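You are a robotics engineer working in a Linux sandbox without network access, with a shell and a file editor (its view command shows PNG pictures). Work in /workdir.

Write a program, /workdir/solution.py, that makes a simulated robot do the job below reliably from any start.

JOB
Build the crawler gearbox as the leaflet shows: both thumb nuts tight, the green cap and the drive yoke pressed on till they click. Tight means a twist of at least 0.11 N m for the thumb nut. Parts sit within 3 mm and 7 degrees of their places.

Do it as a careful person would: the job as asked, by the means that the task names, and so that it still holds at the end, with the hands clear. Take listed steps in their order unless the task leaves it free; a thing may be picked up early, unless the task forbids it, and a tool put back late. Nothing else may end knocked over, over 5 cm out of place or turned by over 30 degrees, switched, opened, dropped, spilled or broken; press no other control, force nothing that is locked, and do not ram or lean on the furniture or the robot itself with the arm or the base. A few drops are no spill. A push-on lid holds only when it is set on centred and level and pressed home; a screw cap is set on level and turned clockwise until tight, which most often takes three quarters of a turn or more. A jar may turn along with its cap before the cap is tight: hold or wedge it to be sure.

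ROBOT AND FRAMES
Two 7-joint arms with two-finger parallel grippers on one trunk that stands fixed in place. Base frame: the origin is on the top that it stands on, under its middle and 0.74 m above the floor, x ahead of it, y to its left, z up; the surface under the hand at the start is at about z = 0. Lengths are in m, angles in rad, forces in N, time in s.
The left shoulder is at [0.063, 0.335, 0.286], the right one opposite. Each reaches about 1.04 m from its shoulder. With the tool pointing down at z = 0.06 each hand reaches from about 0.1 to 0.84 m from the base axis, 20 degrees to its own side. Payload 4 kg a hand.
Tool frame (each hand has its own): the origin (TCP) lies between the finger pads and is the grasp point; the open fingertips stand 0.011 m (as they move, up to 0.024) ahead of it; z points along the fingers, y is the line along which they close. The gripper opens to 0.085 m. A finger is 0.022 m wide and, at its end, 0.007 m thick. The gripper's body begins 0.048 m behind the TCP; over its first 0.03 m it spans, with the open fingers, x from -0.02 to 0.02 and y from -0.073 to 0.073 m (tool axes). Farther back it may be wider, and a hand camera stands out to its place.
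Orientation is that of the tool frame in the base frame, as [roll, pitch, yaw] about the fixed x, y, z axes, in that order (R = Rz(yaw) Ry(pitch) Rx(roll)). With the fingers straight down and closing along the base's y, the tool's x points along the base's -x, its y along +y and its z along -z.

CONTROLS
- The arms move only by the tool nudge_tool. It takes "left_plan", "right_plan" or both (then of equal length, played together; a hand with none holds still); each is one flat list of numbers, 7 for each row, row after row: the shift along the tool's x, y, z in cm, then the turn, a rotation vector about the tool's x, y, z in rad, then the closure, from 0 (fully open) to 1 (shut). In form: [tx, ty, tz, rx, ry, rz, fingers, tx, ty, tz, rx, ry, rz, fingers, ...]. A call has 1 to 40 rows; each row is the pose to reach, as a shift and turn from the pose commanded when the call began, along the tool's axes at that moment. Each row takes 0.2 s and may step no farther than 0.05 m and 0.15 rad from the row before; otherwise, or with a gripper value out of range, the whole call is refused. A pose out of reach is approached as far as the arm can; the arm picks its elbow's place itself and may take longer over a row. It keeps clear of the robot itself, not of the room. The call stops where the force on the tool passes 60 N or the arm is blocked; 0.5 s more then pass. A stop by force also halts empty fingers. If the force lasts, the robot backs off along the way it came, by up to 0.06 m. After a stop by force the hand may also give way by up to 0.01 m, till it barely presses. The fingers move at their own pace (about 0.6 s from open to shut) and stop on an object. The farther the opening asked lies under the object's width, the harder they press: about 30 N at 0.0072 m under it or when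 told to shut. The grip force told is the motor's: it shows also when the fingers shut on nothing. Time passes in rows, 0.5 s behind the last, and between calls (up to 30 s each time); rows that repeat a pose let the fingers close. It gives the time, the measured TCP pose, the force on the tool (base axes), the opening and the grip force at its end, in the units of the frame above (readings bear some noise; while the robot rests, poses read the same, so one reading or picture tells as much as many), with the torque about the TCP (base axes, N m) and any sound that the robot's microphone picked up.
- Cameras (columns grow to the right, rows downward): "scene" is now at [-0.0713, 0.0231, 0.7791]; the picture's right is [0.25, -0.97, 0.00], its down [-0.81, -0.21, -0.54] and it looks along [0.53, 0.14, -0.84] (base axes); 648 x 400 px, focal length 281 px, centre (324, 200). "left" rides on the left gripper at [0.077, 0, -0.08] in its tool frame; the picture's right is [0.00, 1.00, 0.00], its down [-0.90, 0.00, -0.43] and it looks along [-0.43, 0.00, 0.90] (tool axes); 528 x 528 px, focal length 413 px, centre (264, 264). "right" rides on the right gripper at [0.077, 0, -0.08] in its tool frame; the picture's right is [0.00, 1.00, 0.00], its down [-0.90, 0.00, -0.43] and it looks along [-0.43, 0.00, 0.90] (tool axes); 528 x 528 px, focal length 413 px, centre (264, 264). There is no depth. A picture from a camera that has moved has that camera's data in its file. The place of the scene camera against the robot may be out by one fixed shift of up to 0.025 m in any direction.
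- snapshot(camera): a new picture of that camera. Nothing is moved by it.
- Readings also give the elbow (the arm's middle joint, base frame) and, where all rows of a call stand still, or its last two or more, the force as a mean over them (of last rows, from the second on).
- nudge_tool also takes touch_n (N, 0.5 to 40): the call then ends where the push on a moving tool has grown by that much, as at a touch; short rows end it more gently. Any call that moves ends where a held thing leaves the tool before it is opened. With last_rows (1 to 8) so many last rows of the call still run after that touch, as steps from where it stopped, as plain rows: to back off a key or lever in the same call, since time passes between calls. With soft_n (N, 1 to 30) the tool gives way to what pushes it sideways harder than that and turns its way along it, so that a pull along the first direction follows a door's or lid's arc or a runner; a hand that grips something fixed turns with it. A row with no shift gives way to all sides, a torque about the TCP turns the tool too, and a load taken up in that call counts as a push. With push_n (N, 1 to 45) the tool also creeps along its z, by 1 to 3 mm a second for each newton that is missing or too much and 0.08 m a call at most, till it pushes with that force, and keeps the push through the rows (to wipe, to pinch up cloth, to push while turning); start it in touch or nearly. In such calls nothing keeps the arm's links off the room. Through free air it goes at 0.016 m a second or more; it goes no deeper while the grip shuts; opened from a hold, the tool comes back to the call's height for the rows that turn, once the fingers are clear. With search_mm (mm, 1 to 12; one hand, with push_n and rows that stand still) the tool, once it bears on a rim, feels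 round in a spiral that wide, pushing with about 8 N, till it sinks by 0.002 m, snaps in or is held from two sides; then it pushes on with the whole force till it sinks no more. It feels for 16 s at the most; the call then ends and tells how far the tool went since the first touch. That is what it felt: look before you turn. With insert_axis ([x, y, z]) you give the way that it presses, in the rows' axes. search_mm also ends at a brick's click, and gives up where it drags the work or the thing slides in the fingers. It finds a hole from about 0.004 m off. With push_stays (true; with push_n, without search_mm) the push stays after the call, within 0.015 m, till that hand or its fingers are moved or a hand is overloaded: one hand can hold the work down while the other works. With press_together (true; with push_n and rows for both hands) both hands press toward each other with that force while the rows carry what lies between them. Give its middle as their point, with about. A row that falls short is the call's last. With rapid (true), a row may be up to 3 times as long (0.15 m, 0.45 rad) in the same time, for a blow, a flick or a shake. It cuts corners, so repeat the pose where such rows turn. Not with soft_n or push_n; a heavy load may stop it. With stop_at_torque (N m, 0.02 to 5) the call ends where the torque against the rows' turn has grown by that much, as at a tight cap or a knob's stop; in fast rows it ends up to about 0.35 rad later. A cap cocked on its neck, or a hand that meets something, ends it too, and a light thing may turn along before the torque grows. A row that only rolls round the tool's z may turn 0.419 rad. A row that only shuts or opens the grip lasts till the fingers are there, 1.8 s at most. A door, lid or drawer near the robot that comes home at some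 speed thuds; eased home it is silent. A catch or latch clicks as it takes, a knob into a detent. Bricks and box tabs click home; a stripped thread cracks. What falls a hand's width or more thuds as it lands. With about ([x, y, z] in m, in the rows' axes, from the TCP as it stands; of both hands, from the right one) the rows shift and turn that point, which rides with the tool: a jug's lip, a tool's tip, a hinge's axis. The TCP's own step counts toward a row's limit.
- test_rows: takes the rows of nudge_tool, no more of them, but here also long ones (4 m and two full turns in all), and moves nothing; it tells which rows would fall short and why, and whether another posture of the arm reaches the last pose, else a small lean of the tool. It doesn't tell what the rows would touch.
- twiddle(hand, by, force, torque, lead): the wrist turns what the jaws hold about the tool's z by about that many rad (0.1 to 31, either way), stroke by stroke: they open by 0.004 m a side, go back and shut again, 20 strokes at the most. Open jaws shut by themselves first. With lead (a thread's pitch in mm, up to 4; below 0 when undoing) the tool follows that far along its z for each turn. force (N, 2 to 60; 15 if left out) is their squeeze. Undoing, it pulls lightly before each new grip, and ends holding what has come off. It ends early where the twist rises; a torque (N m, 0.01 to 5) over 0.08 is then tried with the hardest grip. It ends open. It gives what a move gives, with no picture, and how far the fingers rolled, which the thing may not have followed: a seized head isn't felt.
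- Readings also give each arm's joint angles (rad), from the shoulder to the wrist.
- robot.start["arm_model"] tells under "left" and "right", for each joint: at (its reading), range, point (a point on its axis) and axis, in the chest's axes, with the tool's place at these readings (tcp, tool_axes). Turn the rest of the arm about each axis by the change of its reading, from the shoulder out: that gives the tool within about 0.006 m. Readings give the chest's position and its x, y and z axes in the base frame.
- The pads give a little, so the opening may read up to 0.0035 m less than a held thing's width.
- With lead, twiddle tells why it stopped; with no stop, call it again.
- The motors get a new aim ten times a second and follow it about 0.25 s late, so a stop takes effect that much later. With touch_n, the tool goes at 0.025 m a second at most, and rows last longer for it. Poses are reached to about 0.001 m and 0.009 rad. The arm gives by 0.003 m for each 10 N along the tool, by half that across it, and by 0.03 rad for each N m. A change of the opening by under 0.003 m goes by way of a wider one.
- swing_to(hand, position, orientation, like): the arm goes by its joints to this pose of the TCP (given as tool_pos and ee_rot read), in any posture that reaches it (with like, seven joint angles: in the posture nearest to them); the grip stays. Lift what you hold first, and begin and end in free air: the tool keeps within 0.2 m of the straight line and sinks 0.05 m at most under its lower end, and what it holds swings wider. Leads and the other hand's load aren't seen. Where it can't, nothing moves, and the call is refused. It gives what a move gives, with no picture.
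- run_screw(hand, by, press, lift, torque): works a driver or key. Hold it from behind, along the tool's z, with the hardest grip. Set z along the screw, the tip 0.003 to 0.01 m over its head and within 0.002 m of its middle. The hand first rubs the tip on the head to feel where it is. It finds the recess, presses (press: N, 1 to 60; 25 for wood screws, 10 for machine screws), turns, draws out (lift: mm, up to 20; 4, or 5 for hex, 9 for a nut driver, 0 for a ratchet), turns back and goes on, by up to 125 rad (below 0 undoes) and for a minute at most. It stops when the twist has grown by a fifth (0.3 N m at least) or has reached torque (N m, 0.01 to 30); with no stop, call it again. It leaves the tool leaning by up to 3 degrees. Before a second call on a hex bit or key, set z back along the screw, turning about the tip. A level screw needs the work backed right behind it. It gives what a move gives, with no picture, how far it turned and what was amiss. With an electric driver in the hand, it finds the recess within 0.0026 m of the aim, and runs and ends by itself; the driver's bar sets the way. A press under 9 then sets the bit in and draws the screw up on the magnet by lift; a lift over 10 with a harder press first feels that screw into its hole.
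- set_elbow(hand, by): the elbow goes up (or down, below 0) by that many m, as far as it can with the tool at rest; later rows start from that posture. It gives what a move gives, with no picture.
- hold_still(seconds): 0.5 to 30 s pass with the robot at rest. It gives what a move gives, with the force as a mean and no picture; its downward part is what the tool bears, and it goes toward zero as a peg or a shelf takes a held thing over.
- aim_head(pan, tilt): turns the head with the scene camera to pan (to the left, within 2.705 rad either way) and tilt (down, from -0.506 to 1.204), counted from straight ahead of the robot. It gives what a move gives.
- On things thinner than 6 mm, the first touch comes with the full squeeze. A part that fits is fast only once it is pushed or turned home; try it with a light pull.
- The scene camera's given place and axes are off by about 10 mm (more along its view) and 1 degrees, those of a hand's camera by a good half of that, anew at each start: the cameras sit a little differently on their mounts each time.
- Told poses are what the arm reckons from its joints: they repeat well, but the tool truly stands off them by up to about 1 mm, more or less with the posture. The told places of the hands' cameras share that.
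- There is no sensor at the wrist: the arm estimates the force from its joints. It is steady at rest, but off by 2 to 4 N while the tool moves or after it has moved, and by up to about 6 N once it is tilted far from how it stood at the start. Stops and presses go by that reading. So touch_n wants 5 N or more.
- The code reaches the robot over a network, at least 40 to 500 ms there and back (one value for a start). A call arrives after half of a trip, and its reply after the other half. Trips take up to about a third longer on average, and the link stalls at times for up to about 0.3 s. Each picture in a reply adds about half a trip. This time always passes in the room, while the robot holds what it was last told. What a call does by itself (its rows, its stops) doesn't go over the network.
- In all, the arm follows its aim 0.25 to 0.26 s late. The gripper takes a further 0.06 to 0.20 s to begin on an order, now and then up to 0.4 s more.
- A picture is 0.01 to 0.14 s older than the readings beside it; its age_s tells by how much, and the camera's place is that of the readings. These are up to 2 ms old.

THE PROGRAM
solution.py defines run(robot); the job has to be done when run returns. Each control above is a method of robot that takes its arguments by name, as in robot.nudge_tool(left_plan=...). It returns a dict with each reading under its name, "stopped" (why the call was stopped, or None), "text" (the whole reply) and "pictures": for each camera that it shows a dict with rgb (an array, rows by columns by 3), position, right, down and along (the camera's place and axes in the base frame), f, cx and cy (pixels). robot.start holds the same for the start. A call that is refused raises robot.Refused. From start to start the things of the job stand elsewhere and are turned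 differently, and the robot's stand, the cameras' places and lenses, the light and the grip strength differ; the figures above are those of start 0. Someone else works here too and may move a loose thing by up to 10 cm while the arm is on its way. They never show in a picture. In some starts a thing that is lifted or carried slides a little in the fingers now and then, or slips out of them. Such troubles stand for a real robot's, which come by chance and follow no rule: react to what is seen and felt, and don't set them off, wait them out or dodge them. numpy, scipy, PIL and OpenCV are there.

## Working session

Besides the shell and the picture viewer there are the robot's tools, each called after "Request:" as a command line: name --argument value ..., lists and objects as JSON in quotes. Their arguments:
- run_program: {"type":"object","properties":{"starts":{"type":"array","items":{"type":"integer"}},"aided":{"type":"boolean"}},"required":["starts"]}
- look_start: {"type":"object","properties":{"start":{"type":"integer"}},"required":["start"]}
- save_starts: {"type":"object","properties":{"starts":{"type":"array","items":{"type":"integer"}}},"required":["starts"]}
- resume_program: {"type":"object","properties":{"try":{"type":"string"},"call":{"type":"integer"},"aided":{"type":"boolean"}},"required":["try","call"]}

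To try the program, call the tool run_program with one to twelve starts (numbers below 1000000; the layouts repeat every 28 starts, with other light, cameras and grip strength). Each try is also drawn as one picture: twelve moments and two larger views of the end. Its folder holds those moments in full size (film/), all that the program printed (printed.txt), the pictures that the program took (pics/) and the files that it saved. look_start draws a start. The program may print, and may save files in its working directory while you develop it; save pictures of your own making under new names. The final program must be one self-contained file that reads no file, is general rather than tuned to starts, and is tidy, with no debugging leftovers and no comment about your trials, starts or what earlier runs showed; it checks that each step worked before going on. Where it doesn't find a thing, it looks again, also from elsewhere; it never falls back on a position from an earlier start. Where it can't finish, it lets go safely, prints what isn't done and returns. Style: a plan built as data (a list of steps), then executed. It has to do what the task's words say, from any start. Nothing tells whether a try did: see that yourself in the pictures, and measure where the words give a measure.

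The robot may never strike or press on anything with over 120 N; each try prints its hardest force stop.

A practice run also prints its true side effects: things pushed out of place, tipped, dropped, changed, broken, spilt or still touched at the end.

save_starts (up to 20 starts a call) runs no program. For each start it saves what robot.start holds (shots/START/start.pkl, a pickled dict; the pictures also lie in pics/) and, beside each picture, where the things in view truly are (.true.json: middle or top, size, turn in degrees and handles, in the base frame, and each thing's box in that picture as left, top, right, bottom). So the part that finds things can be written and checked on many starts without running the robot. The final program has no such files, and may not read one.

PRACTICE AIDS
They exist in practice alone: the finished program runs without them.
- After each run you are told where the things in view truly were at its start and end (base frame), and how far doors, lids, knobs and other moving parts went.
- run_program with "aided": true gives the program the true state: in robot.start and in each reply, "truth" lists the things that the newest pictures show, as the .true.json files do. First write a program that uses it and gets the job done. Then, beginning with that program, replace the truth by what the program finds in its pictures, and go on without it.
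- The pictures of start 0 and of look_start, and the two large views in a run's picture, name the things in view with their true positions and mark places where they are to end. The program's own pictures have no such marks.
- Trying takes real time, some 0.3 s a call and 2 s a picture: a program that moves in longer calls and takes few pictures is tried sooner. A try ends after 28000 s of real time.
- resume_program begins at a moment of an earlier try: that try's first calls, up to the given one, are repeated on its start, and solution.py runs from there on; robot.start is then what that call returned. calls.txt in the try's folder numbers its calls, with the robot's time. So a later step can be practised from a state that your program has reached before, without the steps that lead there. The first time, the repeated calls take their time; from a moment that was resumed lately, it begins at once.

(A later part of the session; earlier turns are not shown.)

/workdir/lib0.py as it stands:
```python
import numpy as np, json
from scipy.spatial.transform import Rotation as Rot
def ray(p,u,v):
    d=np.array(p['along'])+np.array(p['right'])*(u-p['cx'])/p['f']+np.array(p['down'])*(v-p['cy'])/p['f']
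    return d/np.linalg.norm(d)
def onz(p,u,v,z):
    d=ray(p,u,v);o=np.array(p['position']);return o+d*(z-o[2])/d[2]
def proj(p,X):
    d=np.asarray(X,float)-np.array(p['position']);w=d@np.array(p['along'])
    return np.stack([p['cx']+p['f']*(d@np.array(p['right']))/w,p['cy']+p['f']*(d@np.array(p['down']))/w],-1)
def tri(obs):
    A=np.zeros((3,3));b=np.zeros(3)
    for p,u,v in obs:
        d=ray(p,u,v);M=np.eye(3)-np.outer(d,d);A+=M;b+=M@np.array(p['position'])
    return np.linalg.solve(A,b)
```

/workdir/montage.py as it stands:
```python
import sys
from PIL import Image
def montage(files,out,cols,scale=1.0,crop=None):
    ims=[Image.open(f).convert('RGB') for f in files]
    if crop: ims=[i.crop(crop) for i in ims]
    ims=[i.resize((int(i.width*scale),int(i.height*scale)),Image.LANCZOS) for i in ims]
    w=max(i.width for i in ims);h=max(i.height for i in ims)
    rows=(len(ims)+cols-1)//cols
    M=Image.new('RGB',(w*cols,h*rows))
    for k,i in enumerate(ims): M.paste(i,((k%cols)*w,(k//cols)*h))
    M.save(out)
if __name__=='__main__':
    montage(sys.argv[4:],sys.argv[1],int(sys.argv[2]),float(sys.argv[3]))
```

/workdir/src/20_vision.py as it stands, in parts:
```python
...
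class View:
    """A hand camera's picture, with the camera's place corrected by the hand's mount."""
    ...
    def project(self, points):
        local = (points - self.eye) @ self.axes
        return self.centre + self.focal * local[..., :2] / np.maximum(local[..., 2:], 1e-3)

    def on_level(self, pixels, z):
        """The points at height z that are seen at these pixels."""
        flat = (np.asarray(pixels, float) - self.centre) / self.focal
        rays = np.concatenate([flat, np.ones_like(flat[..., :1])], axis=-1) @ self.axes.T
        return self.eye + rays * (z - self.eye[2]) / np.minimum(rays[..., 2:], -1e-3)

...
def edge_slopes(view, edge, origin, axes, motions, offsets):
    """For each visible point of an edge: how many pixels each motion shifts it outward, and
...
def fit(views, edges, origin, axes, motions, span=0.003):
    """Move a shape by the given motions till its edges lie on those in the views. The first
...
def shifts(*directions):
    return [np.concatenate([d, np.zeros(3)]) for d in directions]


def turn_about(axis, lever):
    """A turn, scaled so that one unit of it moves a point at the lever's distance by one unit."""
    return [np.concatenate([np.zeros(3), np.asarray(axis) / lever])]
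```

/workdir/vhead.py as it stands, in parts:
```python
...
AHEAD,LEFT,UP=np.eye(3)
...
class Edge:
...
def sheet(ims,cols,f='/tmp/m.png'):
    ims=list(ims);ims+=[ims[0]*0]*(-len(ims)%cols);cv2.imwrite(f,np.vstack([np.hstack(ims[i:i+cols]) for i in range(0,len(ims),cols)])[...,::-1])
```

```bash
cd /workdir && cat base1.py && cat find1.py && cat ba3.py && cat dims.py
```

```text
import numpy as np, json, pickle, time
from scipy.spatial.transform import Rotation as Rot
def wrap(a): return (a+np.pi)%(2*np.pi)-np.pi
def tool_axes(head,lean=0.0):
    return Rot.from_euler('yz',[lean,head]).as_matrix()@np.diag([1.,-1,-1])
class Arm:
    def __init__(s,robot,side):
        s.r=robot;s.side=side;s.g=0;s.sh=np.array([0.063,0.335 if side=='left' else -0.335]);s.upd(robot.start)
    def upd(s,r):
        s.last=r;s.p=np.array(r[s.side+'_tool_pos']);s.R=R=Rot.from_euler('xyz',r[s.side+'_ee_rot']).as_matrix()
        s.head=np.arctan2(R[0,1],-R[1,1]);s.lean=np.arctan2(-R[2,0],-R[2,2]);return r
    def radial(s,p): return np.arctan2(p[1]-s.sh[1],p[0]-s.sh[0])
    def path(s,p,head,lean,step,turn=0.14):
        a0=wrap(s.head-s.radial(s.p));a1=wrap(head-s.radial(p))
        dh=a1-a0+wrap(s.radial(p)-s.radial(s.p))
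        n=int(max(1,np.ceil(np.linalg.norm(p-s.p)/step),np.ceil(np.hypot(dh,lean-s.lean)/turn)))
        return [(s.p+(p-s.p)*i/n,tool_axes(s.head+dh*i/n,s.lean+(lean-s.lean)*i/n)) for i in range(1,n+1)]
    def rows(s,poses,g):
        out=[]
        for p,R in poses: out+=list(s.R.T@(p-s.p)*100)+list(Rot.from_matrix(s.R.T@R).as_rotvec())+[g]
        return [float(x) for x in out]
    def go(s,p,head=None,lean=0,g=None,hold=2,step=0.04,quiet=False,**kw):
        p=np.array(p,float);head=s.head if head is None else head
        if g is not None: s.g=g
        poses=s.path(p,head,lean,step);poses+=[poses[-1]]*hold
        while poses:
            r=s.upd(s.r.nudge_tool(**{s.side+'_plan':s.rows(poses[:40],s.g)},**kw));poses=poses[40:]
            if r['stopped']:break
        if not quiet: print(s.side[0],np.round(p,4),'err',np.round((s.p-p)*1000,1),np.round(Rot.from_matrix(s.R@tool_axes(head,lean).T).as_rotvec()*1000),r[s.side+'_wrist_force'],r[s.side+'_opening'],(r['stopped'] or '')[:60],r['clock'])
        return r
    def rel(s,d,n=1,hold=2,g=None,**kw):
        if g is not None: s.g=g
        poses=[(s.p+np.array(d)*i/n,s.R) for i in list(range(1,n+1))+[n]*hold]
        return s.upd(s.r.nudge_tool(**{s.side+'_plan':s.rows(poses,s.g)},**kw))
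def snap(A,name):
    r=A.r.snapshot(camera=A.side)
    P=r['pictures'][A.side]
    pickle.dump((P,{k:v for k,v in A.last.items() if k!='pictures'}),open(name+'.pkl','wb'))
    return r
import pickle,glob,json,numpy as np,cv2
from lib0 import *
np.set_printoptions(precision=2,suppress=True,linewidth=160)
def tones(P):
    I=np.log(cv2.GaussianBlur(P['rgb'].astype(np.float32),(0,0),0.9)+4)
    a=I[...,0]-I[...,1];b=I[...,2]-I[...,1];l=I[...,1]
    m=(a<-0.03)&(a>-0.3)&(b<0.12)&(b>-0.2)&(l>4.0)&(a+0.6*b<-0.075)
    t=np.array([np.median(x[m]) for x in (a,b,l)])
    return a-t[0],b-t[1],l-t[2]
rows=[]
for d in sorted(glob.glob('runs/010_start*')):
    s=d.split('start')[1]
    tr=json.load(open(f'shots/{s}/pics/000_scene.true.json'))['things']
    for f in sorted(glob.glob(d+'/sv_*')):
        P,r=pickle.load(open(f,'rb'));a,b,l=tones(P)
        F=((np.hypot(a,b)>0.06)|(l<-1)).astype(np.uint8)
        F=cv2.morphologyEx(F,cv2.MORPH_CLOSE,np.ones((3,3),np.uint8));F=cv2.morphologyEx(F,cv2.MORPH_OPEN,np.ones((2,2),np.uint8))
        n,L,st,c=cv2.connectedComponentsWithStats(F)
        for i in range(1,n):
            x,y,w,h,A=st[i]
            if A<50 or A>5000 or min(x,y)<1 or max(x+w,y+h)>527: continue
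            X=onz(P,*c[i]+0.5,0.008)
            if not(-0.1<X[0]<0.6 and abs(X[1])<0.5) or ray(P,*c[i])[2]>-0.5: continue
            m=L==i;dep=(X-P['position'])@P['along']
            hull=cv2.convexHull(np.argwhere(m)[:,::-1].astype(np.int32));dia=2*np.sqrt(cv2.contourArea(hull)/np.pi)*dep/P['f']*1000
            ds=[np.hypot(*(np.array(t['centre'][:2])-X[:2])) for t in tr];k=int(np.argmin(ds))
            name=tr[k]['name'] if ds[k]<0.018 else '?'
            u,v=c[i].astype(int);hw=int(0.032/dep*P['f'])
            crop=cv2.resize(cv2.getRectSubPix(P['rgb'],(2*hw,2*hw),(float(u),float(v))),(64,64))
            rows.append((name,s,dia,np.median(a[m]),np.median(b[m]),np.median(l[m]),np.percentile(a[m],85),np.percentile(b[m],15),np.percentile(l[m],10),np.percentile(l[m],90),crop,X))
for nm in sorted(set(r[0] for r in rows)):
    v=np.array([r[2:10] for r in rows if r[0]==nm]);print(nm,len(v),'dia,a,b,l,a85,b15,l10,l90');print('  ',*np.percentile(v,[0,50,100],axis=0).T)
q=[r for r in rows if r[0]=='?'];q.sort(key=lambda r:r[5])
M=np.zeros((((len(q)+15)//16)*90,16*80,3),np.uint8)
for i,r in enumerate(q):
    y,x=i//16*90,i%16*80;M[y:y+64,x:x+64]=r[10];cv2.putText(M,'%.0f %.1f'%(r[2],r[5]),(x,y+75),0,0.35,(255,255,255));cv2.putText(M,'%.2f %.2f'%(r[3],r[4]),(x,y+86),0,0.35,(255,255,255))
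cv2.imwrite('/tmp/m.png',M[...,::-1])
from ba import *
for side in ('left','right'):
    fs=sorted(glob.glob(f'runs/007_start0/cal_{side}*'));Vs=[View(pickle.load(open(f,'rb'))[0]) for f in fs]
    m,b=pickle.load(open(f'/tmp/cal_{side}.pkl','rb'))
    dz=-0.001 if side=='left' else 0
    P0=np.array([[a*0.065,c*0.023,0.0145+dz] for a in(-1,1) for c in(-1,1)]+[[a*0.102,c*0.034,0.0065+dz] for a in(-1,1) for c in(-1,1)])
    obs=[(i,j,blob(Vs[i],m,X,reach=4)) for i in range(len(Vs)) for j,X in enumerate(world(b,P0))];obs=[o for o in obs if o[2] is not None]
    def res(x):
        P=P0.copy();P[4:]+=x[9:12];P[4:,:2]*=1+x[12]
        W=world(x[6:9],P);D=x[13:].reshape(-1,3)
        return np.concatenate([Vs[i].proj(W[j]+D[i],x[:6])-q for i,j,q in obs]+[x[:3]/0.01,x[3:6]/0.02,x[13:]/0.001])
    s=least_squares(res,np.r_[m,b,0,0,0,0,np.zeros(3*len(Vs))],x_scale=0.01)
    np.set_printoptions(suppress=True,linewidth=150)
    r=s.fun[:2*len(obs)].reshape(-1,2);print(side,np.round(s.x[:13]*1000,2),r.std(), 'D',np.round(s.x[13:].reshape(-1,3).std(0)*1000,2))
    m,b,D=s.x[:6],s.x[6:9],s.x[13:].reshape(-1,3)
    pickle.dump((m,b,D),open(f'/tmp/cal3_{side}.pkl','wb'))
    for sx in (-0.0375,-0.0075,0.0375):
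      for r0,z0,sg in ((0.0142,0.017,-1),(0.0115,0.017,1)):
        p=np.array([sx,0,z0+dz,r0])
        for it in range(4):
            H=[]
            for i,V in enumerate(Vs):
                X,N=circle(world(b,p[:3])+D[i],p[3],48);q,n,st=hits(V,m,X,N,[0,0.3*sg,0.7*sg],2);H.append((q,n,st>2))
            def f(p):
                return np.concatenate([((Vs[i].proj(circle(world(b,p[:3])+D[i],p[3],48)[0],m)-q)*n).sum(1)[ok] for i,(q,n,ok) in enumerate(H)])
            s=least_squares(f,p,loss='cauchy',f_scale=0.3,x_scale=0.001);p=s.x
        print('  ring',np.round(p*1000,2),len(s.fun),np.median(abs(s.fun)).round(2))
from vhead import *
M={s:pickle.load(open(f'/tmp/cal3_{s}.pkl','rb'))[0] for s in('left','right')}
E_=lambda r,z,*a,**k:Edge(r/1000,z/1000,*a,**k)
S={'bear':([0.158,0.016],'right',[E_(9.3,6.9,RED),E_(6.1,6.9,neg(RED))]),
'cap':([0.297,-0.172],'right',[E_(9,14,GREEN,'far'),E_(9,0,GREEN,'near'),E_(9,2,GREEN,'wall',top=0.012),E_(7,16,None)]),
'spacer':([0.388,-0.286],'right',[E_(8,24,RED,'far'),E_(8,0,RED,'near'),E_(8,4,RED,'wall',top=0.022),E_(3.5,24,None)]),
'spur':([0.378,-0.191],'right',[E_(25,11,WARM,'far',62),E_(25,0,WARM,'near',62),E_(4.3,12,DARK),E_(20,11,None),E_(8.5,12,None)]),
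'small':([0.151,-0.043],'right',[E_(11.2,14,WARM,'far',16),E_(11.2,1,WARM,'near',16),E_(4.3,15,DARK)]),
'nut':([0.393,0.249],'left',[E_(11,18,DARK,'far',30),E_(11,6,DARK,'near',30),E_(3,18,DARK)]),
'large':([0.243,0.188],'left',[E_(26.2,13,DARK,'far',40),E_(26.2,1,DARK,'near',40),E_(4.3,15,DARK),E_(20,13,None),E_(8.5,15,None)]),
'idler':([0.142,-0.196],'left',[E_(21.2,13,LIGHT,'all',32),E_(4.3,15,DARK),E_(15,13,None),E_(8.5,15,None)])}
ims=[]
for n,(c,side,ed) in S.items():
    Vs=[View(pickle.load(open(f'runs/005_start0/{n}_{s}.pkl','rb'))[0],M[side]) for s in 'ts']
    o,R,q=fit(Vs,ed,np.r_[c,0.],np.eye(3),shifts(AHEAD,LEFT,UP));print(n,o*1000,round(q,2))
    for e in ed:
        if e.arc=='wall':continue
        best=[]
        for dr in np.arange(-1,1.01,0.1):
            for dz in np.arange(-2,2.01,0.2):
                e2=replace(e,radius=e.radius+dr/1000,z=e.z+dz/1000)
                sl=np.concatenate([edge_slopes(V,e2,o,R,np.array(shifts(UP)),np.array([0.]))[1][:,0] for V in Vs])
                best.append((np.sqrt(sl.clip(0)).mean()**2,e2.radius*1000,e2.z*1000))
        print('    ',e.arc,e.radius*1000,e.z*1000,'->',np.array(max(best)))
    ims.append(draw(Vs[1],ed,o,R,size=330))
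sheet(ims,4)
```

View /workdir/start0/pics/000_scene.png

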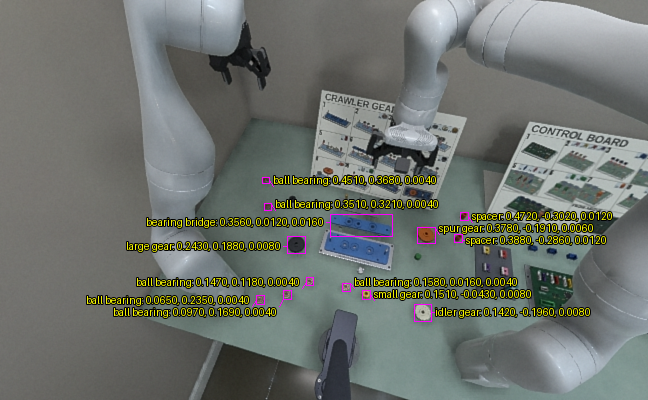

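```bash
cd /workdir && ls runs runs/004_start0 runs/005_start0 runs/007_start0 | head -120; cat ba.py; cat pk.py; python3 -c "
import json
for t in json.load(open('shots/0/pics/000_scene.true.json'))['things']: print({k:v for k,v in t.items() if k!='box'})
"
```

```text
runs:
002_start1
003_start0
004_start0
005_start0
006_start0
007_start0
008_start0
009_start2
010_start1
010_start10
010_start13
010_start3
010_start4
010_start5
010_start6
010_start7
010_start8
010_start9

runs/004_start0:
base_l_s.pkl
base_l_t.pkl
base_r_s.pkl
base_r_t.pkl
base_s.pkl
base_t.pkl
bear_s.pkl
bear_t.pkl
bridge_s.pkl
bridge_t.pkl
calls.txt
cap_s.pkl
cap_t.pkl
film
film.png
idler_s.pkl
idler_t.pkl
l10.pkl
l4.pkl
l6.pkl
l9.pkl
large_s.pkl
large_t.pkl
lfin.pkl
ltop.pkl
nut_s.pkl
nut_t.pkl
pics
post.pkl
printed.txt
rack.pkl
small_s.pkl
small_t.pkl
solution.py
spacer_s.pkl
spacer_t.pkl
spur_s.pkl
spur_t.pkl
yoke_s.pkl
yoke_t.pkl

runs/005_start0:
a.pkl
bear_s.pkl
bear_t.pkl
calls.txt
cap_s.pkl
cap_t.pkl
film
film.png
idler_s.pkl
idler_t.pkl
large_s.pkl
large_t.pkl
lbase.pkl
nut_s.pkl
nut_t.pkl
pics
post.pkl
post2.pkl
printed.txt
small_s.pkl
small_t.pkl
solution.py
spacer_s.pkl
spacer_t.pkl
spur_s.pkl
spur_t.pkl

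runs/007_start0:
cal_left_0.105_-0.78.pkl
cal_left_0.105_-1.57.pkl
cal_left_0.105_0.78.pkl
cal_left_0.105_0.pkl
cal_left_0.105_1.57.pkl
cal_left_0.105_2.36.pkl
cal_left_0.105_3.14.pkl
cal_left_0.17_-0.78.pkl
cal_left_0.17_-1.57.pkl
cal_left_0.17_0.78.pkl
cal_left_0.17_0.pkl
cal_left_0.17_1.57.pkl
cal_left_0.17_2.36.pkl
cal_left_0.17_3.14.pkl
cal_right_0.105_-0.78.pkl
cal_right_0.105_-1.57.pkl
cal_right_0.105_0.78.pkl
cal_right_0.105_0.pkl
cal_right_0.105_1.57.pkl
cal_right_0.105_2.36.pkl
cal_right_0.105_3.14.pkl
cal_right_0.17_-0.78.pkl
cal_right_0.17_-1.57.pkl
cal_right_0.17_0.78.pkl
cal_right_0.17_0.pkl
cal_right_0.17_1.57.pkl
cal_right_0.17_2.36.pkl
cal_right_0.17_3.14.pkl
calls.txt
import numpy as np,cv2,pickle,glob,sys
from scipy.spatial.transform import Rotation as Rot
from scipy.optimize import least_squares
class View:
    def __init__(s,P):
        s.img=cv2.GaussianBlur(P['rgb'].astype(np.float32),(0,0),0.6);s.rgb=P['rgb']
        s.o0=np.array(P['position']);A=np.stack([P['right'],P['down'],P['along']],1);u,_,vt=np.linalg.svd(A);s.A0=u@vt
        s.f=P['f'];s.c=np.array([P['cx'],P['cy']])-0.5
    def cam(s,m): return s.o0+s.A0@m[:3],s.A0@Rot.from_rotvec(m[3:6]).as_matrix()
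    def proj(s,X,m):
        o,A=s.cam(m);d=(X-o)@A;xy=d[...,:2]/d[...,2:]
        if len(m)>6: xy=xy*(1+m[6]+m[7]*(xy**2).sum(-1,keepdims=True))
        return s.c+s.f*xy
    def sample(s,uv):
        uv=uv.astype(np.float32);return cv2.remap(s.img,uv[...,0],uv[...,1],cv2.INTER_CUBIC,borderMode=cv2.BORDER_REPLICATE)
def circle(c,r,n):
    a=np.arange(n)*2*np.pi/n;N=np.stack([np.cos(a),np.sin(a),0*a],1);return np.array(c)+r*N,N
def hits(V,m,X,N,w,reach):
    uv=V.proj(X,m);t=V.proj(X+1e-4*np.cross([0,0,1.],N),m)-uv;n=np.stack([t[:,1],-t[:,0]],1);n/=np.linalg.norm(n,axis=1)[:,None]
    n*=np.sign(((V.proj(X+1e-4*N,m)-uv)*n).sum(1))[:,None]
    k=np.arange(-reach-1,reach+1.01,0.5);pr=V.sample(uv[:,None]+n[:,None]*k[None,:,None])@np.array(w,float)
    g=pr[:,2:]-pr[:,:-2];k=k[1:-1];i=g[:,1:-1].argmax(1)+1;r=np.arange(len(i));a,b,c=g[r,i-1],g[r,i],g[r,i+1]
    ok=(b>=a)&(b>=c)&(uv.min(1)>4)&(uv.max(1)<523)
    d=k[i]+0.25*(a-c)/np.minimum(a-2*b+c,-1e-6)
    return uv+n*d[:,None],n,np.where(ok,b,0)
def blob(V,m,c,r=0.003,reach=9):
    uv=V.proj(np.array(c),m)
    if uv.min()<14 or uv.max()>513: return None
    X,N=circle(c,r,24);u=V.proj(X,m);sh=np.zeros(2)
    g=np.arange(-reach,reach+1);G=np.stack(np.meshgrid(g,g),-1).reshape(-1,2)
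    lum=lambda q:V.sample(q)[...,2]
    o=lum(uv+(u-uv)*1.35+G[:,None]);i=lum(uv+(u-uv)*0.65+G[:,None]);sc=np.sort((o-i)/(o+i+10),1)[:,3]
    if sc.max()<0.1: return None
    sh=G[sc.argmax()].astype(float)
    c0=V.c.copy()
    for _ in range(3):
        V.c=c0+sh;q,n,st=hits(V,m,X,N,[0,0.3,0.7],2);u=V.proj(X,m);ok=st>3
        if ok.sum()<16: V.c=c0;return None
        A=np.c_[n,np.ones(len(n))][ok];e=((q-u)*n).sum(1)[ok];x=np.linalg.lstsq(A,e,rcond=None)[0];sh+=x[:2]
    V.c=c0
    if np.std(e-A@x)>0.5: return None
    return uv+sh
def world(b,X):
    R=Rot.from_euler('z',b[2]).as_matrix();return np.array(X)@R.T+[b[0],b[1],0]
if __name__=='__main__':
  for side,b0 in (('left',[0.278,0.0106,-np.pi/2]),('right',[0.273,0.004,-np.pi/2])):
    fs=sorted(glob.glob(f'runs/007_start0/cal_{side}*'));Vs=[View(pickle.load(open(f,'rb'))[0]) for f in fs]
    geo=np.array([0.065,0.023,0.0145,0.102,0.034,0.0085])
    def pts(g): return np.array([[a*g[0],b*g[1],g[2]] for a in(-1,1) for b in(-1,1)]+[[a*g[3],b*g[4],g[5]] for a in(-1,1) for b in(-1,1)])
    m=np.zeros(6);b=np.array(b0)
    use=[i for i,f in enumerate(fs) if '0.17_3.14' in f]
    for it in range(9):
        obs=[(i,j,blob(Vs[i],m,X,reach=12 if it<7 else 4)) for i in use for j,X in enumerate(world(b,pts(geo)))];obs=[o for o in obs if o[2] is not None]
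        free=it>=7
        def res(x):
            g=x[9:15] if free else geo;W=world(x[6:9],pts(g))
            return np.concatenate([Vs[i].proj(W[j],x[:6])-q for i,j,q in obs]+[x[:3]/0.01,x[3:6]/0.02,(x[9:]-geo)/0.01])
        s=least_squares(res,np.r_[m,b,geo],loss='soft_l1',x_scale=0.01);m,b=s.x[:6],s.x[6:9]
        if free: geo=s.x[9:]
        order=['3.14','2.36','1.57','0.78','0.','-0.78','-1.57']
        use=[i for i,f in enumerate(fs) if any('_'+k in f and (k!='0.' or f.endswith('_0.pkl')) for k in order[:it+2])]
    r=res(s.x)[:2*len(obs)].reshape(-1,2)
    print(side,len(obs),'m',np.round(m*1000,2),'b',np.round(b*1000,2),'geo',np.round(geo*1000,2),'rms',r.std())
    W=world(b,pts(geo))
    for i,f in enumerate(fs):
        o=[(j,q) for k,j,q in obs if k==i]
        if len(o)<4: continue
        f2=lambda d:np.concatenate([Vs[i].proj(W[j]+d,m)-q for j,q in o])
        s=least_squares(f2,np.zeros(3),x_scale=0.001);print('  ',f[-16:],len(o),np.round(s.x*1000,2),round(s.fun.std(),2))
    pickle.dump((m,b),open(f'/tmp/cal_{side}.pkl','wb'))
import pickle,sys
from PIL import Image
from montage import montage
d=sys.argv[1];fs=[]
for n in sys.argv[4:]:
    P,_=pickle.load(open(f'{d}/{n}.pkl','rb'))
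    Image.fromarray(P['rgb']).rotate(180).save(f'/tmp/_{n}.png');fs.append(f'/tmp/_{n}.png')
montage(fs,'/tmp/m.png',int(sys.argv[2]),float(sys.argv[3]))
{'name': 'ball bearing', 'centre': [0.065, 0.235, 0.004], 'size': [0.022, 0.022, 0.007], 'yaw': 177.0, 'tilt': 0, 'foot_top_z': [0.0, 0.007]}
{'name': 'ball bearing', 'centre': [0.158, 0.016, 0.004], 'size': [0.022, 0.022, 0.007], 'yaw': 118.0, 'tilt': 0, 'foot_top_z': [0.0, 0.007]}
{'name': 'ball bearing', 'centre': [0.451, 0.368, 0.004], 'size': [0.022, 0.022, 0.007], 'yaw': -44.0, 'tilt': 0, 'foot_top_z': [0.0, 0.007]}
{'name': 'ball bearing', 'centre': [0.351, 0.321, 0.004], 'size': [0.022, 0.022, 0.007], 'yaw': 58.0, 'tilt': 0, 'foot_top_z': [0.0, 0.007]}
{'name': 'ball bearing', 'centre': [0.147, 0.118, 0.004], 'size': [0.022, 0.022, 0.007], 'yaw': 103.0, 'tilt': 0, 'foot_top_z': [0.0, 0.007]}
{'name': 'ball bearing', 'centre': [0.097, 0.169, 0.004], 'size': [0.022, 0.022, 0.007], 'yaw': 50.0, 'tilt': 0, 'foot_top_z': [0.0, 0.007]}
{'name': 'long shaft', 'centre': [0.422, 0.029, 0.039], 'size': [0.008, 0.008, 0.066], 'yaw': -91.0, 'tilt': 0, 'foot_top_z': [0.006, 0.072]}
{'name': 'short shaft', 'centre': [0.422, -0.016, 0.029], 'size': [0.008, 0.008, 0.045], 'yaw': -91.0, 'tilt': 0, 'foot_top_z': [0.006, 0.051]}
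{'name': 'output shaft', 'centre': [0.423, 0.074, 0.034], 'size': [0.008, 0.008, 0.056], 'yaw': -91.0, 'tilt': 0, 'foot_top_z': [0.006, 0.062]}
{'name': 'small gear', 'centre': [0.151, -0.043, 0.008], 'size': [0.019, 0.019, 0.015], 'yaw': -12.0, 'tilt': 0, 'foot_top_z': [0.0, 0.015]}
{'name': 'idler gear', 'centre': [0.142, -0.196, 0.008], 'size': [0.039, 0.038, 0.015], 'yaw': -34.0, 'tilt': 0, 'foot_top_z': [0.0, 0.015]}
{'name': 'large gear', 'centre': [0.243, 0.188, 0.008], 'size': [0.049, 0.048, 0.015], 'yaw': -24.0, 'tilt': 0, 'foot_top_z': [0.0, 0.015]}
{'name': 'spur gear', 'centre': [0.378, -0.191, 0.006], 'size': [0.049, 0.048, 0.012], 'yaw': -86.0, 'tilt': 0, 'foot_top_z': [0.0, 0.012]}
{'name': 'bearing bridge', 'centre': [0.356, 0.012, 0.016], 'size': [0.191, 0.034, 0.01], 'yaw': -90.0, 'tilt': 0, 'foot_top_z': [0.011, 0.021]}
{'name': 'spacer', 'centre': [0.388, -0.286, 0.012], 'size': [0.016, 0.015, 0.024], 'yaw': 9.0, 'tilt': 0, 'foot_top_z': [0.0, 0.024]}
{'name': 'spacer', 'centre': [0.472, -0.302, 0.012], 'size': [0.016, 0.015, 0.024], 'yaw': -131.0, 'tilt': 0, 'foot_top_z': [0.0, 0.024]}
```

```bash
cd /workdir && python3 pk.py runs/004_start0 3 0.9 base_l_t base_r_s bridge_t bridge_s rack yoke_s
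```

```text
(no output)
```

View /tmp/m.png

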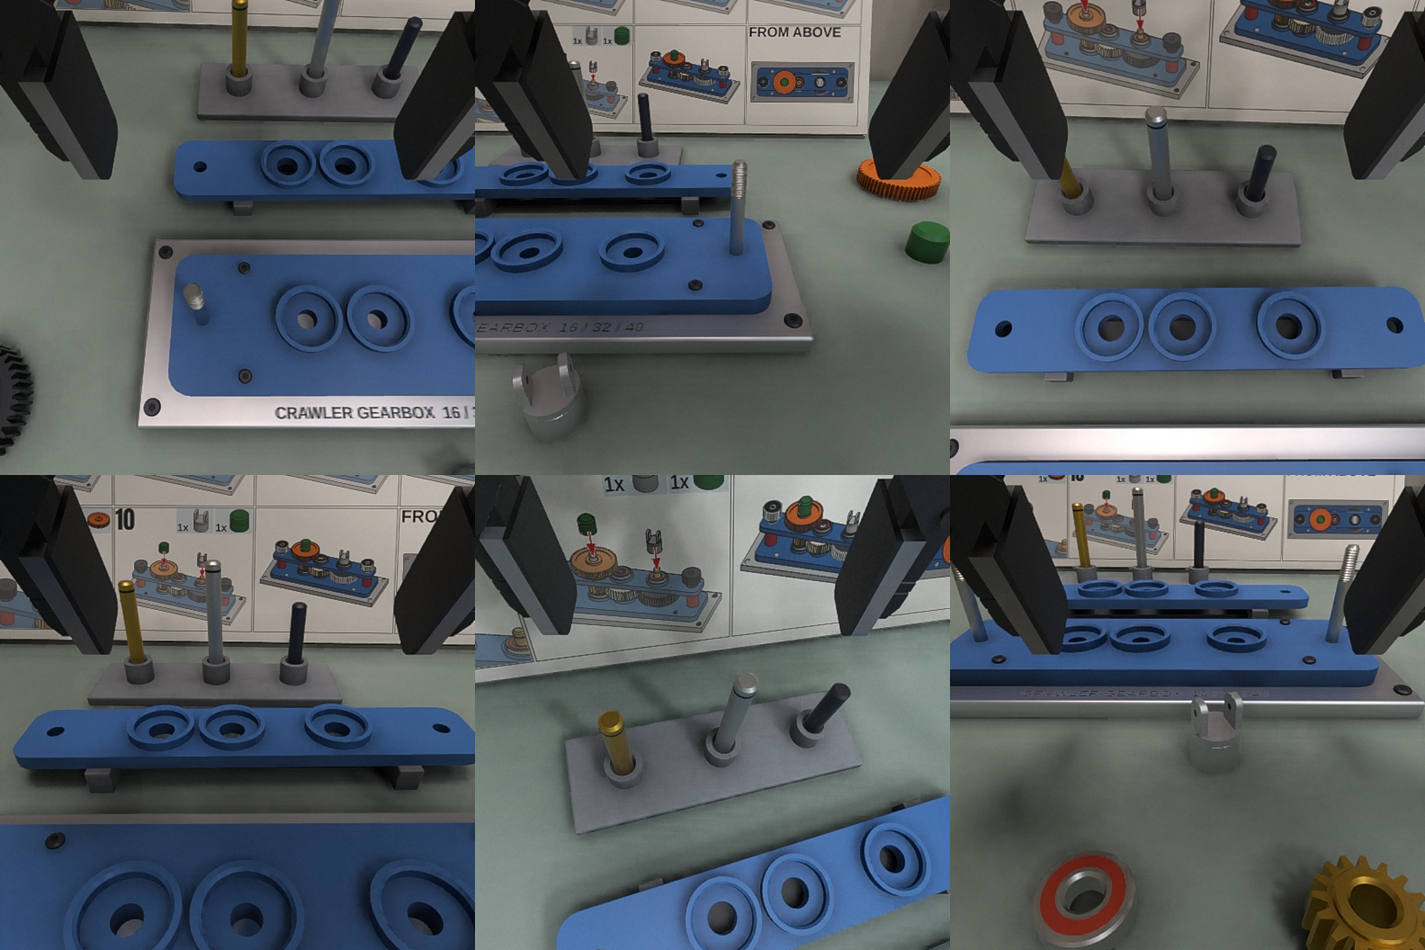

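```bash
cd /workdir && cat > dims2.py <<'EOF'
from vhead import *
import glob
C={s:pickle.load(open(f'/tmp/cal3_{s}.pkl','rb')) for s in('left','right')}
E_=lambda r,z,*a,x=0,y=0,top=0,**k:Edge(r/1000,z/1000,*a,x=x/1000,y=y/1000,top=top/1000,**k)
def load(f):
    P,r=pickle.load(open(f,'rb'))
    side=min(('left','right'),key=lambda s:np.linalg.norm(np.array(r[s+'_tool_pos'])-P['position']))
    return View(P,C[side][0]),side
Rz=lambda a:Rotation.from_euler('z',a).as_matrix()
def scan(Vs,e,o,R,keys,rng):
    best=[]
    for d in itertools.product(*rng):
        e2=replace(e,**{k:getattr(e,k)+v/1000 for k,v in zip(keys,d)})
        sl=np.concatenate([edge_slopes(V,e2,o,R,np.array(shifts(UP)),np.array([0.]))[1][:,0] for V in Vs])
        best.append((np.sqrt(sl.clip(0)).mean()**2,*[getattr(e2,k)*1000 for k in keys]))
    return np.array(max(best))
if __name__=='__main__':
    Vs=[load(f)[0] for f in sorted(glob.glob('runs/007_start0/cal_right*'))]
    b=C['right'][1];o=np.r_[b[:2],0];R=Rz(b[2]);print(b)
    ims=[]
    for s in (-82,82):
        e=E_(3,20,None,'wall',top=38,x=s)
        print('stud',scan(Vs,e,o,R,['x','y','radius'],[np.arange(-2,2.1,.25),np.arange(-.5,.6,.25),np.arange(-.5,.6,.25)]))
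    for n in('base_r_s','bridge_t','bridge_s','rack','yoke_s','yoke_t'): print(n,load(f'runs/004_start0/{n}.pkl')[1])
    Vb=[load(f'runs/004_start0/{n}.pkl')[0] for n in('bridge_t','bridge_s')]
    ed=[E_(r,10,None,x=s) for s in(-38,-8,37) for r in (14,11.65)]+[E_(3.4,7,DARK,x=s) for s in(-82,82)]
    ob,Rb,q=fit(Vb,ed,np.array([.356,.012,.011]),Rz(-np.pi/2),shifts(AHEAD,LEFT,UP)+turn_about(UP,.08));print(ob*1000,Rotation.from_matrix(Rb).as_euler('xyz'),q)
    for e in ed[-2:]+ed[:2]: print(scan(Vb,e,ob,Rb,['x','radius','z'],[np.arange(-2,2.1,.25),np.arange(-.6,.61,.2),[-.5,0,.5]]))
    print('hole',scan(Vb[:1],E_(6,7,None,x=-8),ob,Rb,['radius','z'],[np.arange(-1,1,.2),[-.5,0,.5]]))
    def crop(V,X,half,size=330):
        c=V.project(np.array(X));k=size/(2*half);M=np.array([[-k,0,size/2+k*c[0]],[0,-k,size/2+k*c[1]]])
        return np.clip(255*(cv2.warpAffine(V.rgb,M,(size,size),flags=cv2.INTER_CUBIC)/255.)**0.7,0,255).astype(np.uint8)
    V=load('runs/004_start0/base_r_s.pkl')[0];ims.append(crop(V,o+R@[.082,0,.05],40))
    ims.append(crop(Vb[1],[.422,.029,.062],35));ims.append(crop(Vb[1],[.423,.074,.052],35));ims.append(crop(Vb[1],[.422,-.016,.042],35))
    for n in 'st':
        V=load(f'runs/004_start0/yoke_{n}.pkl')[0];X=V.on_level([528-295,528-290],0.012) if n=='s' else X;ims.append(crop(V,X,50))
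    print(X)
    ims.append(crop(load('runs/005_start0/nut_s.pkl')[0],[.393,.249,.009],50));ims.append(crop(load('runs/005_start0/cap_s.pkl')[0],[.297,-.172,.008],50))
    sheet(ims,4)
EOF
python3 dims2.py
```

```text
[ 0.28  0.01 -1.57]
stud [ 13.83 -83.     0.     2.75]
stud [17.45 82.    0.    2.75]Traceback (most recent call last):
  File "/workdir/dims2.py", line 24, in <module>
    for n in('base_r_s','bridge_t','bridge_s','rack','yoke_s','yoke_t'): print(n,load(f'runs/004_start0/{n}.pkl')[1])
                                                                                 ~~~~^^^^^^^^^^^^^^^^^^^^^^^^^^^^
  File "/workdir/dims2.py", line 7, in load
    side=min(('left','right'),key=lambda s:np.linalg.norm(np.array(r[s+'_tool_pos'])-P['position']))
  File "/workdir/dims2.py", line 7, in <lambda>
    side=min(('left','right'),key=lambda s:np.linalg.norm(np.array(r[s+'_tool_pos'])-P['position']))
                                                                   ~^^^^^^^^^^^^^^^
TypeError: list indices must be integers or slices, not str
```

View /tmp/m.png

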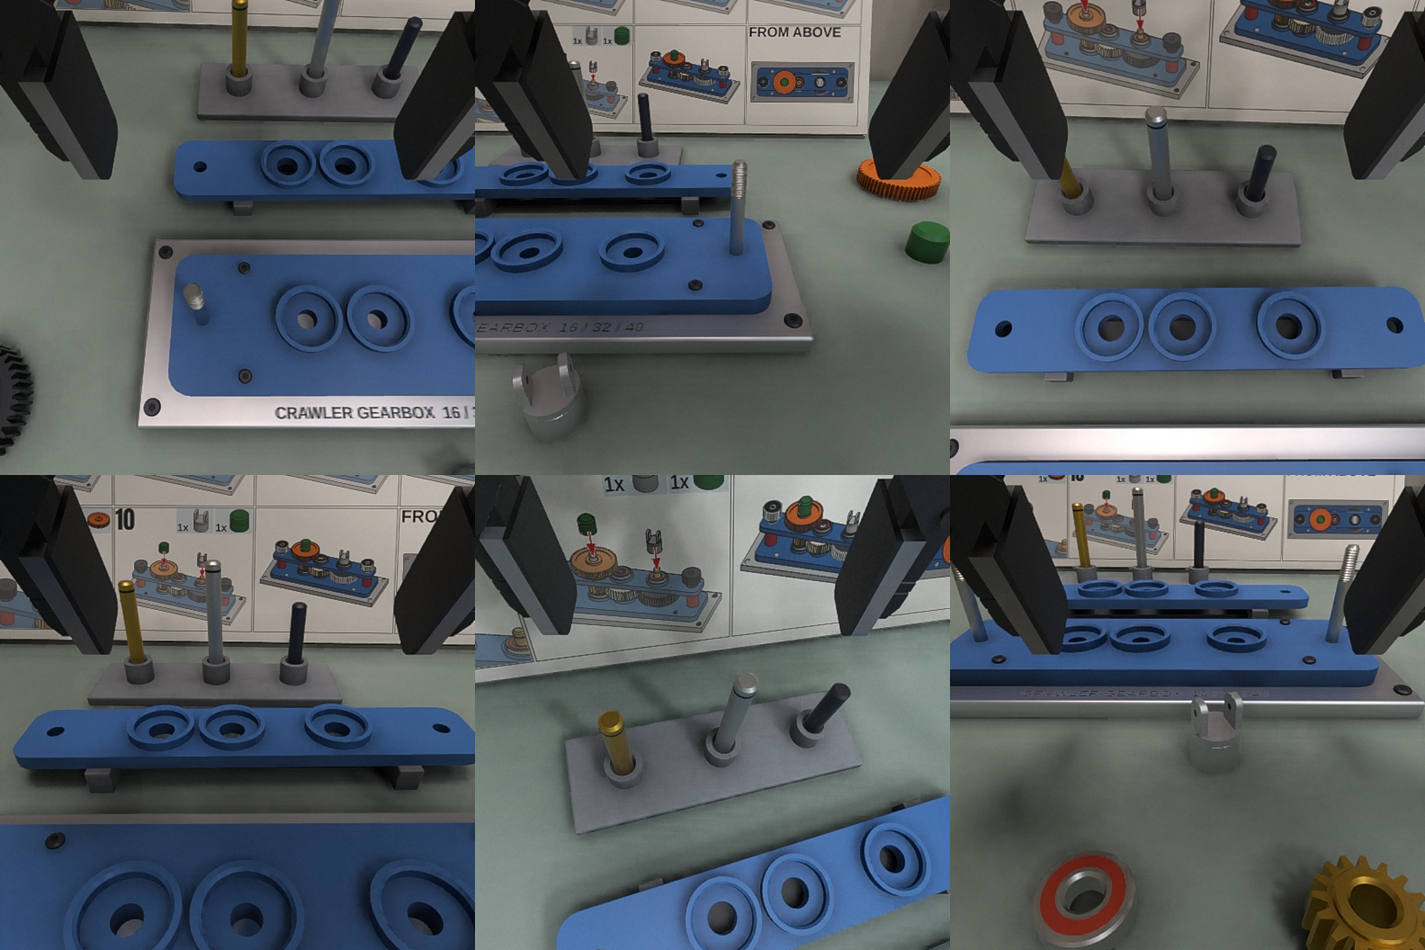

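```bash
cd /workdir && python3 - <<'EOF'
import pickle,re
s=open('dims2.py').read()
s=s.replace("""    side=min(('left','right'),key=lambda s:np.linalg.norm(np.array(r[s+'_tool_pos'])-P['position']))
""","""    if isinstance(r,dict): side=min(('left','right'),key=lambda s:np.linalg.norm(np.array(r[s+'_tool_pos'])-P['position']))
    else: side='left' if abs(P['f']-FL)<1e-6 and '_l_' in f else 'right'
""").replace("def load(f):","FL=pickle.load(open('runs/007_start0/cal_left_0.17_0.pkl','rb'))[0]['f']\ndef load(f):")
open('dims2.py','w').write(s)
EOF
grep -n "snap\|look(" runs/004_start0/solution.py | tail -22 | cut -c1-170; python3 dims2.py
```

```text
29:    r=robot.snapshot(camera=A.side)
[ 0.28  0.01 -1.57]
stud [ 13.83 -83.     0.     2.75]
stud [17.45 82.    0.    2.75]
base_r_s right
bridge_t right
bridge_s right
rack right
yoke_s right
yoke_t right
[355.64  10.81  10.22] [ 0.    0.   -1.57] 0.4203125
[ 22.55 -82.25   3.4    6.5 ]
[14.29 80.    3.2   6.5 ]
[ 11.78 -38.    13.8   10.  ]
[ 12.52 -37.5   11.45   9.5 ]
hole [18.35  5.2   7.5 ]
[ 0.21 -0.02  0.01]
```

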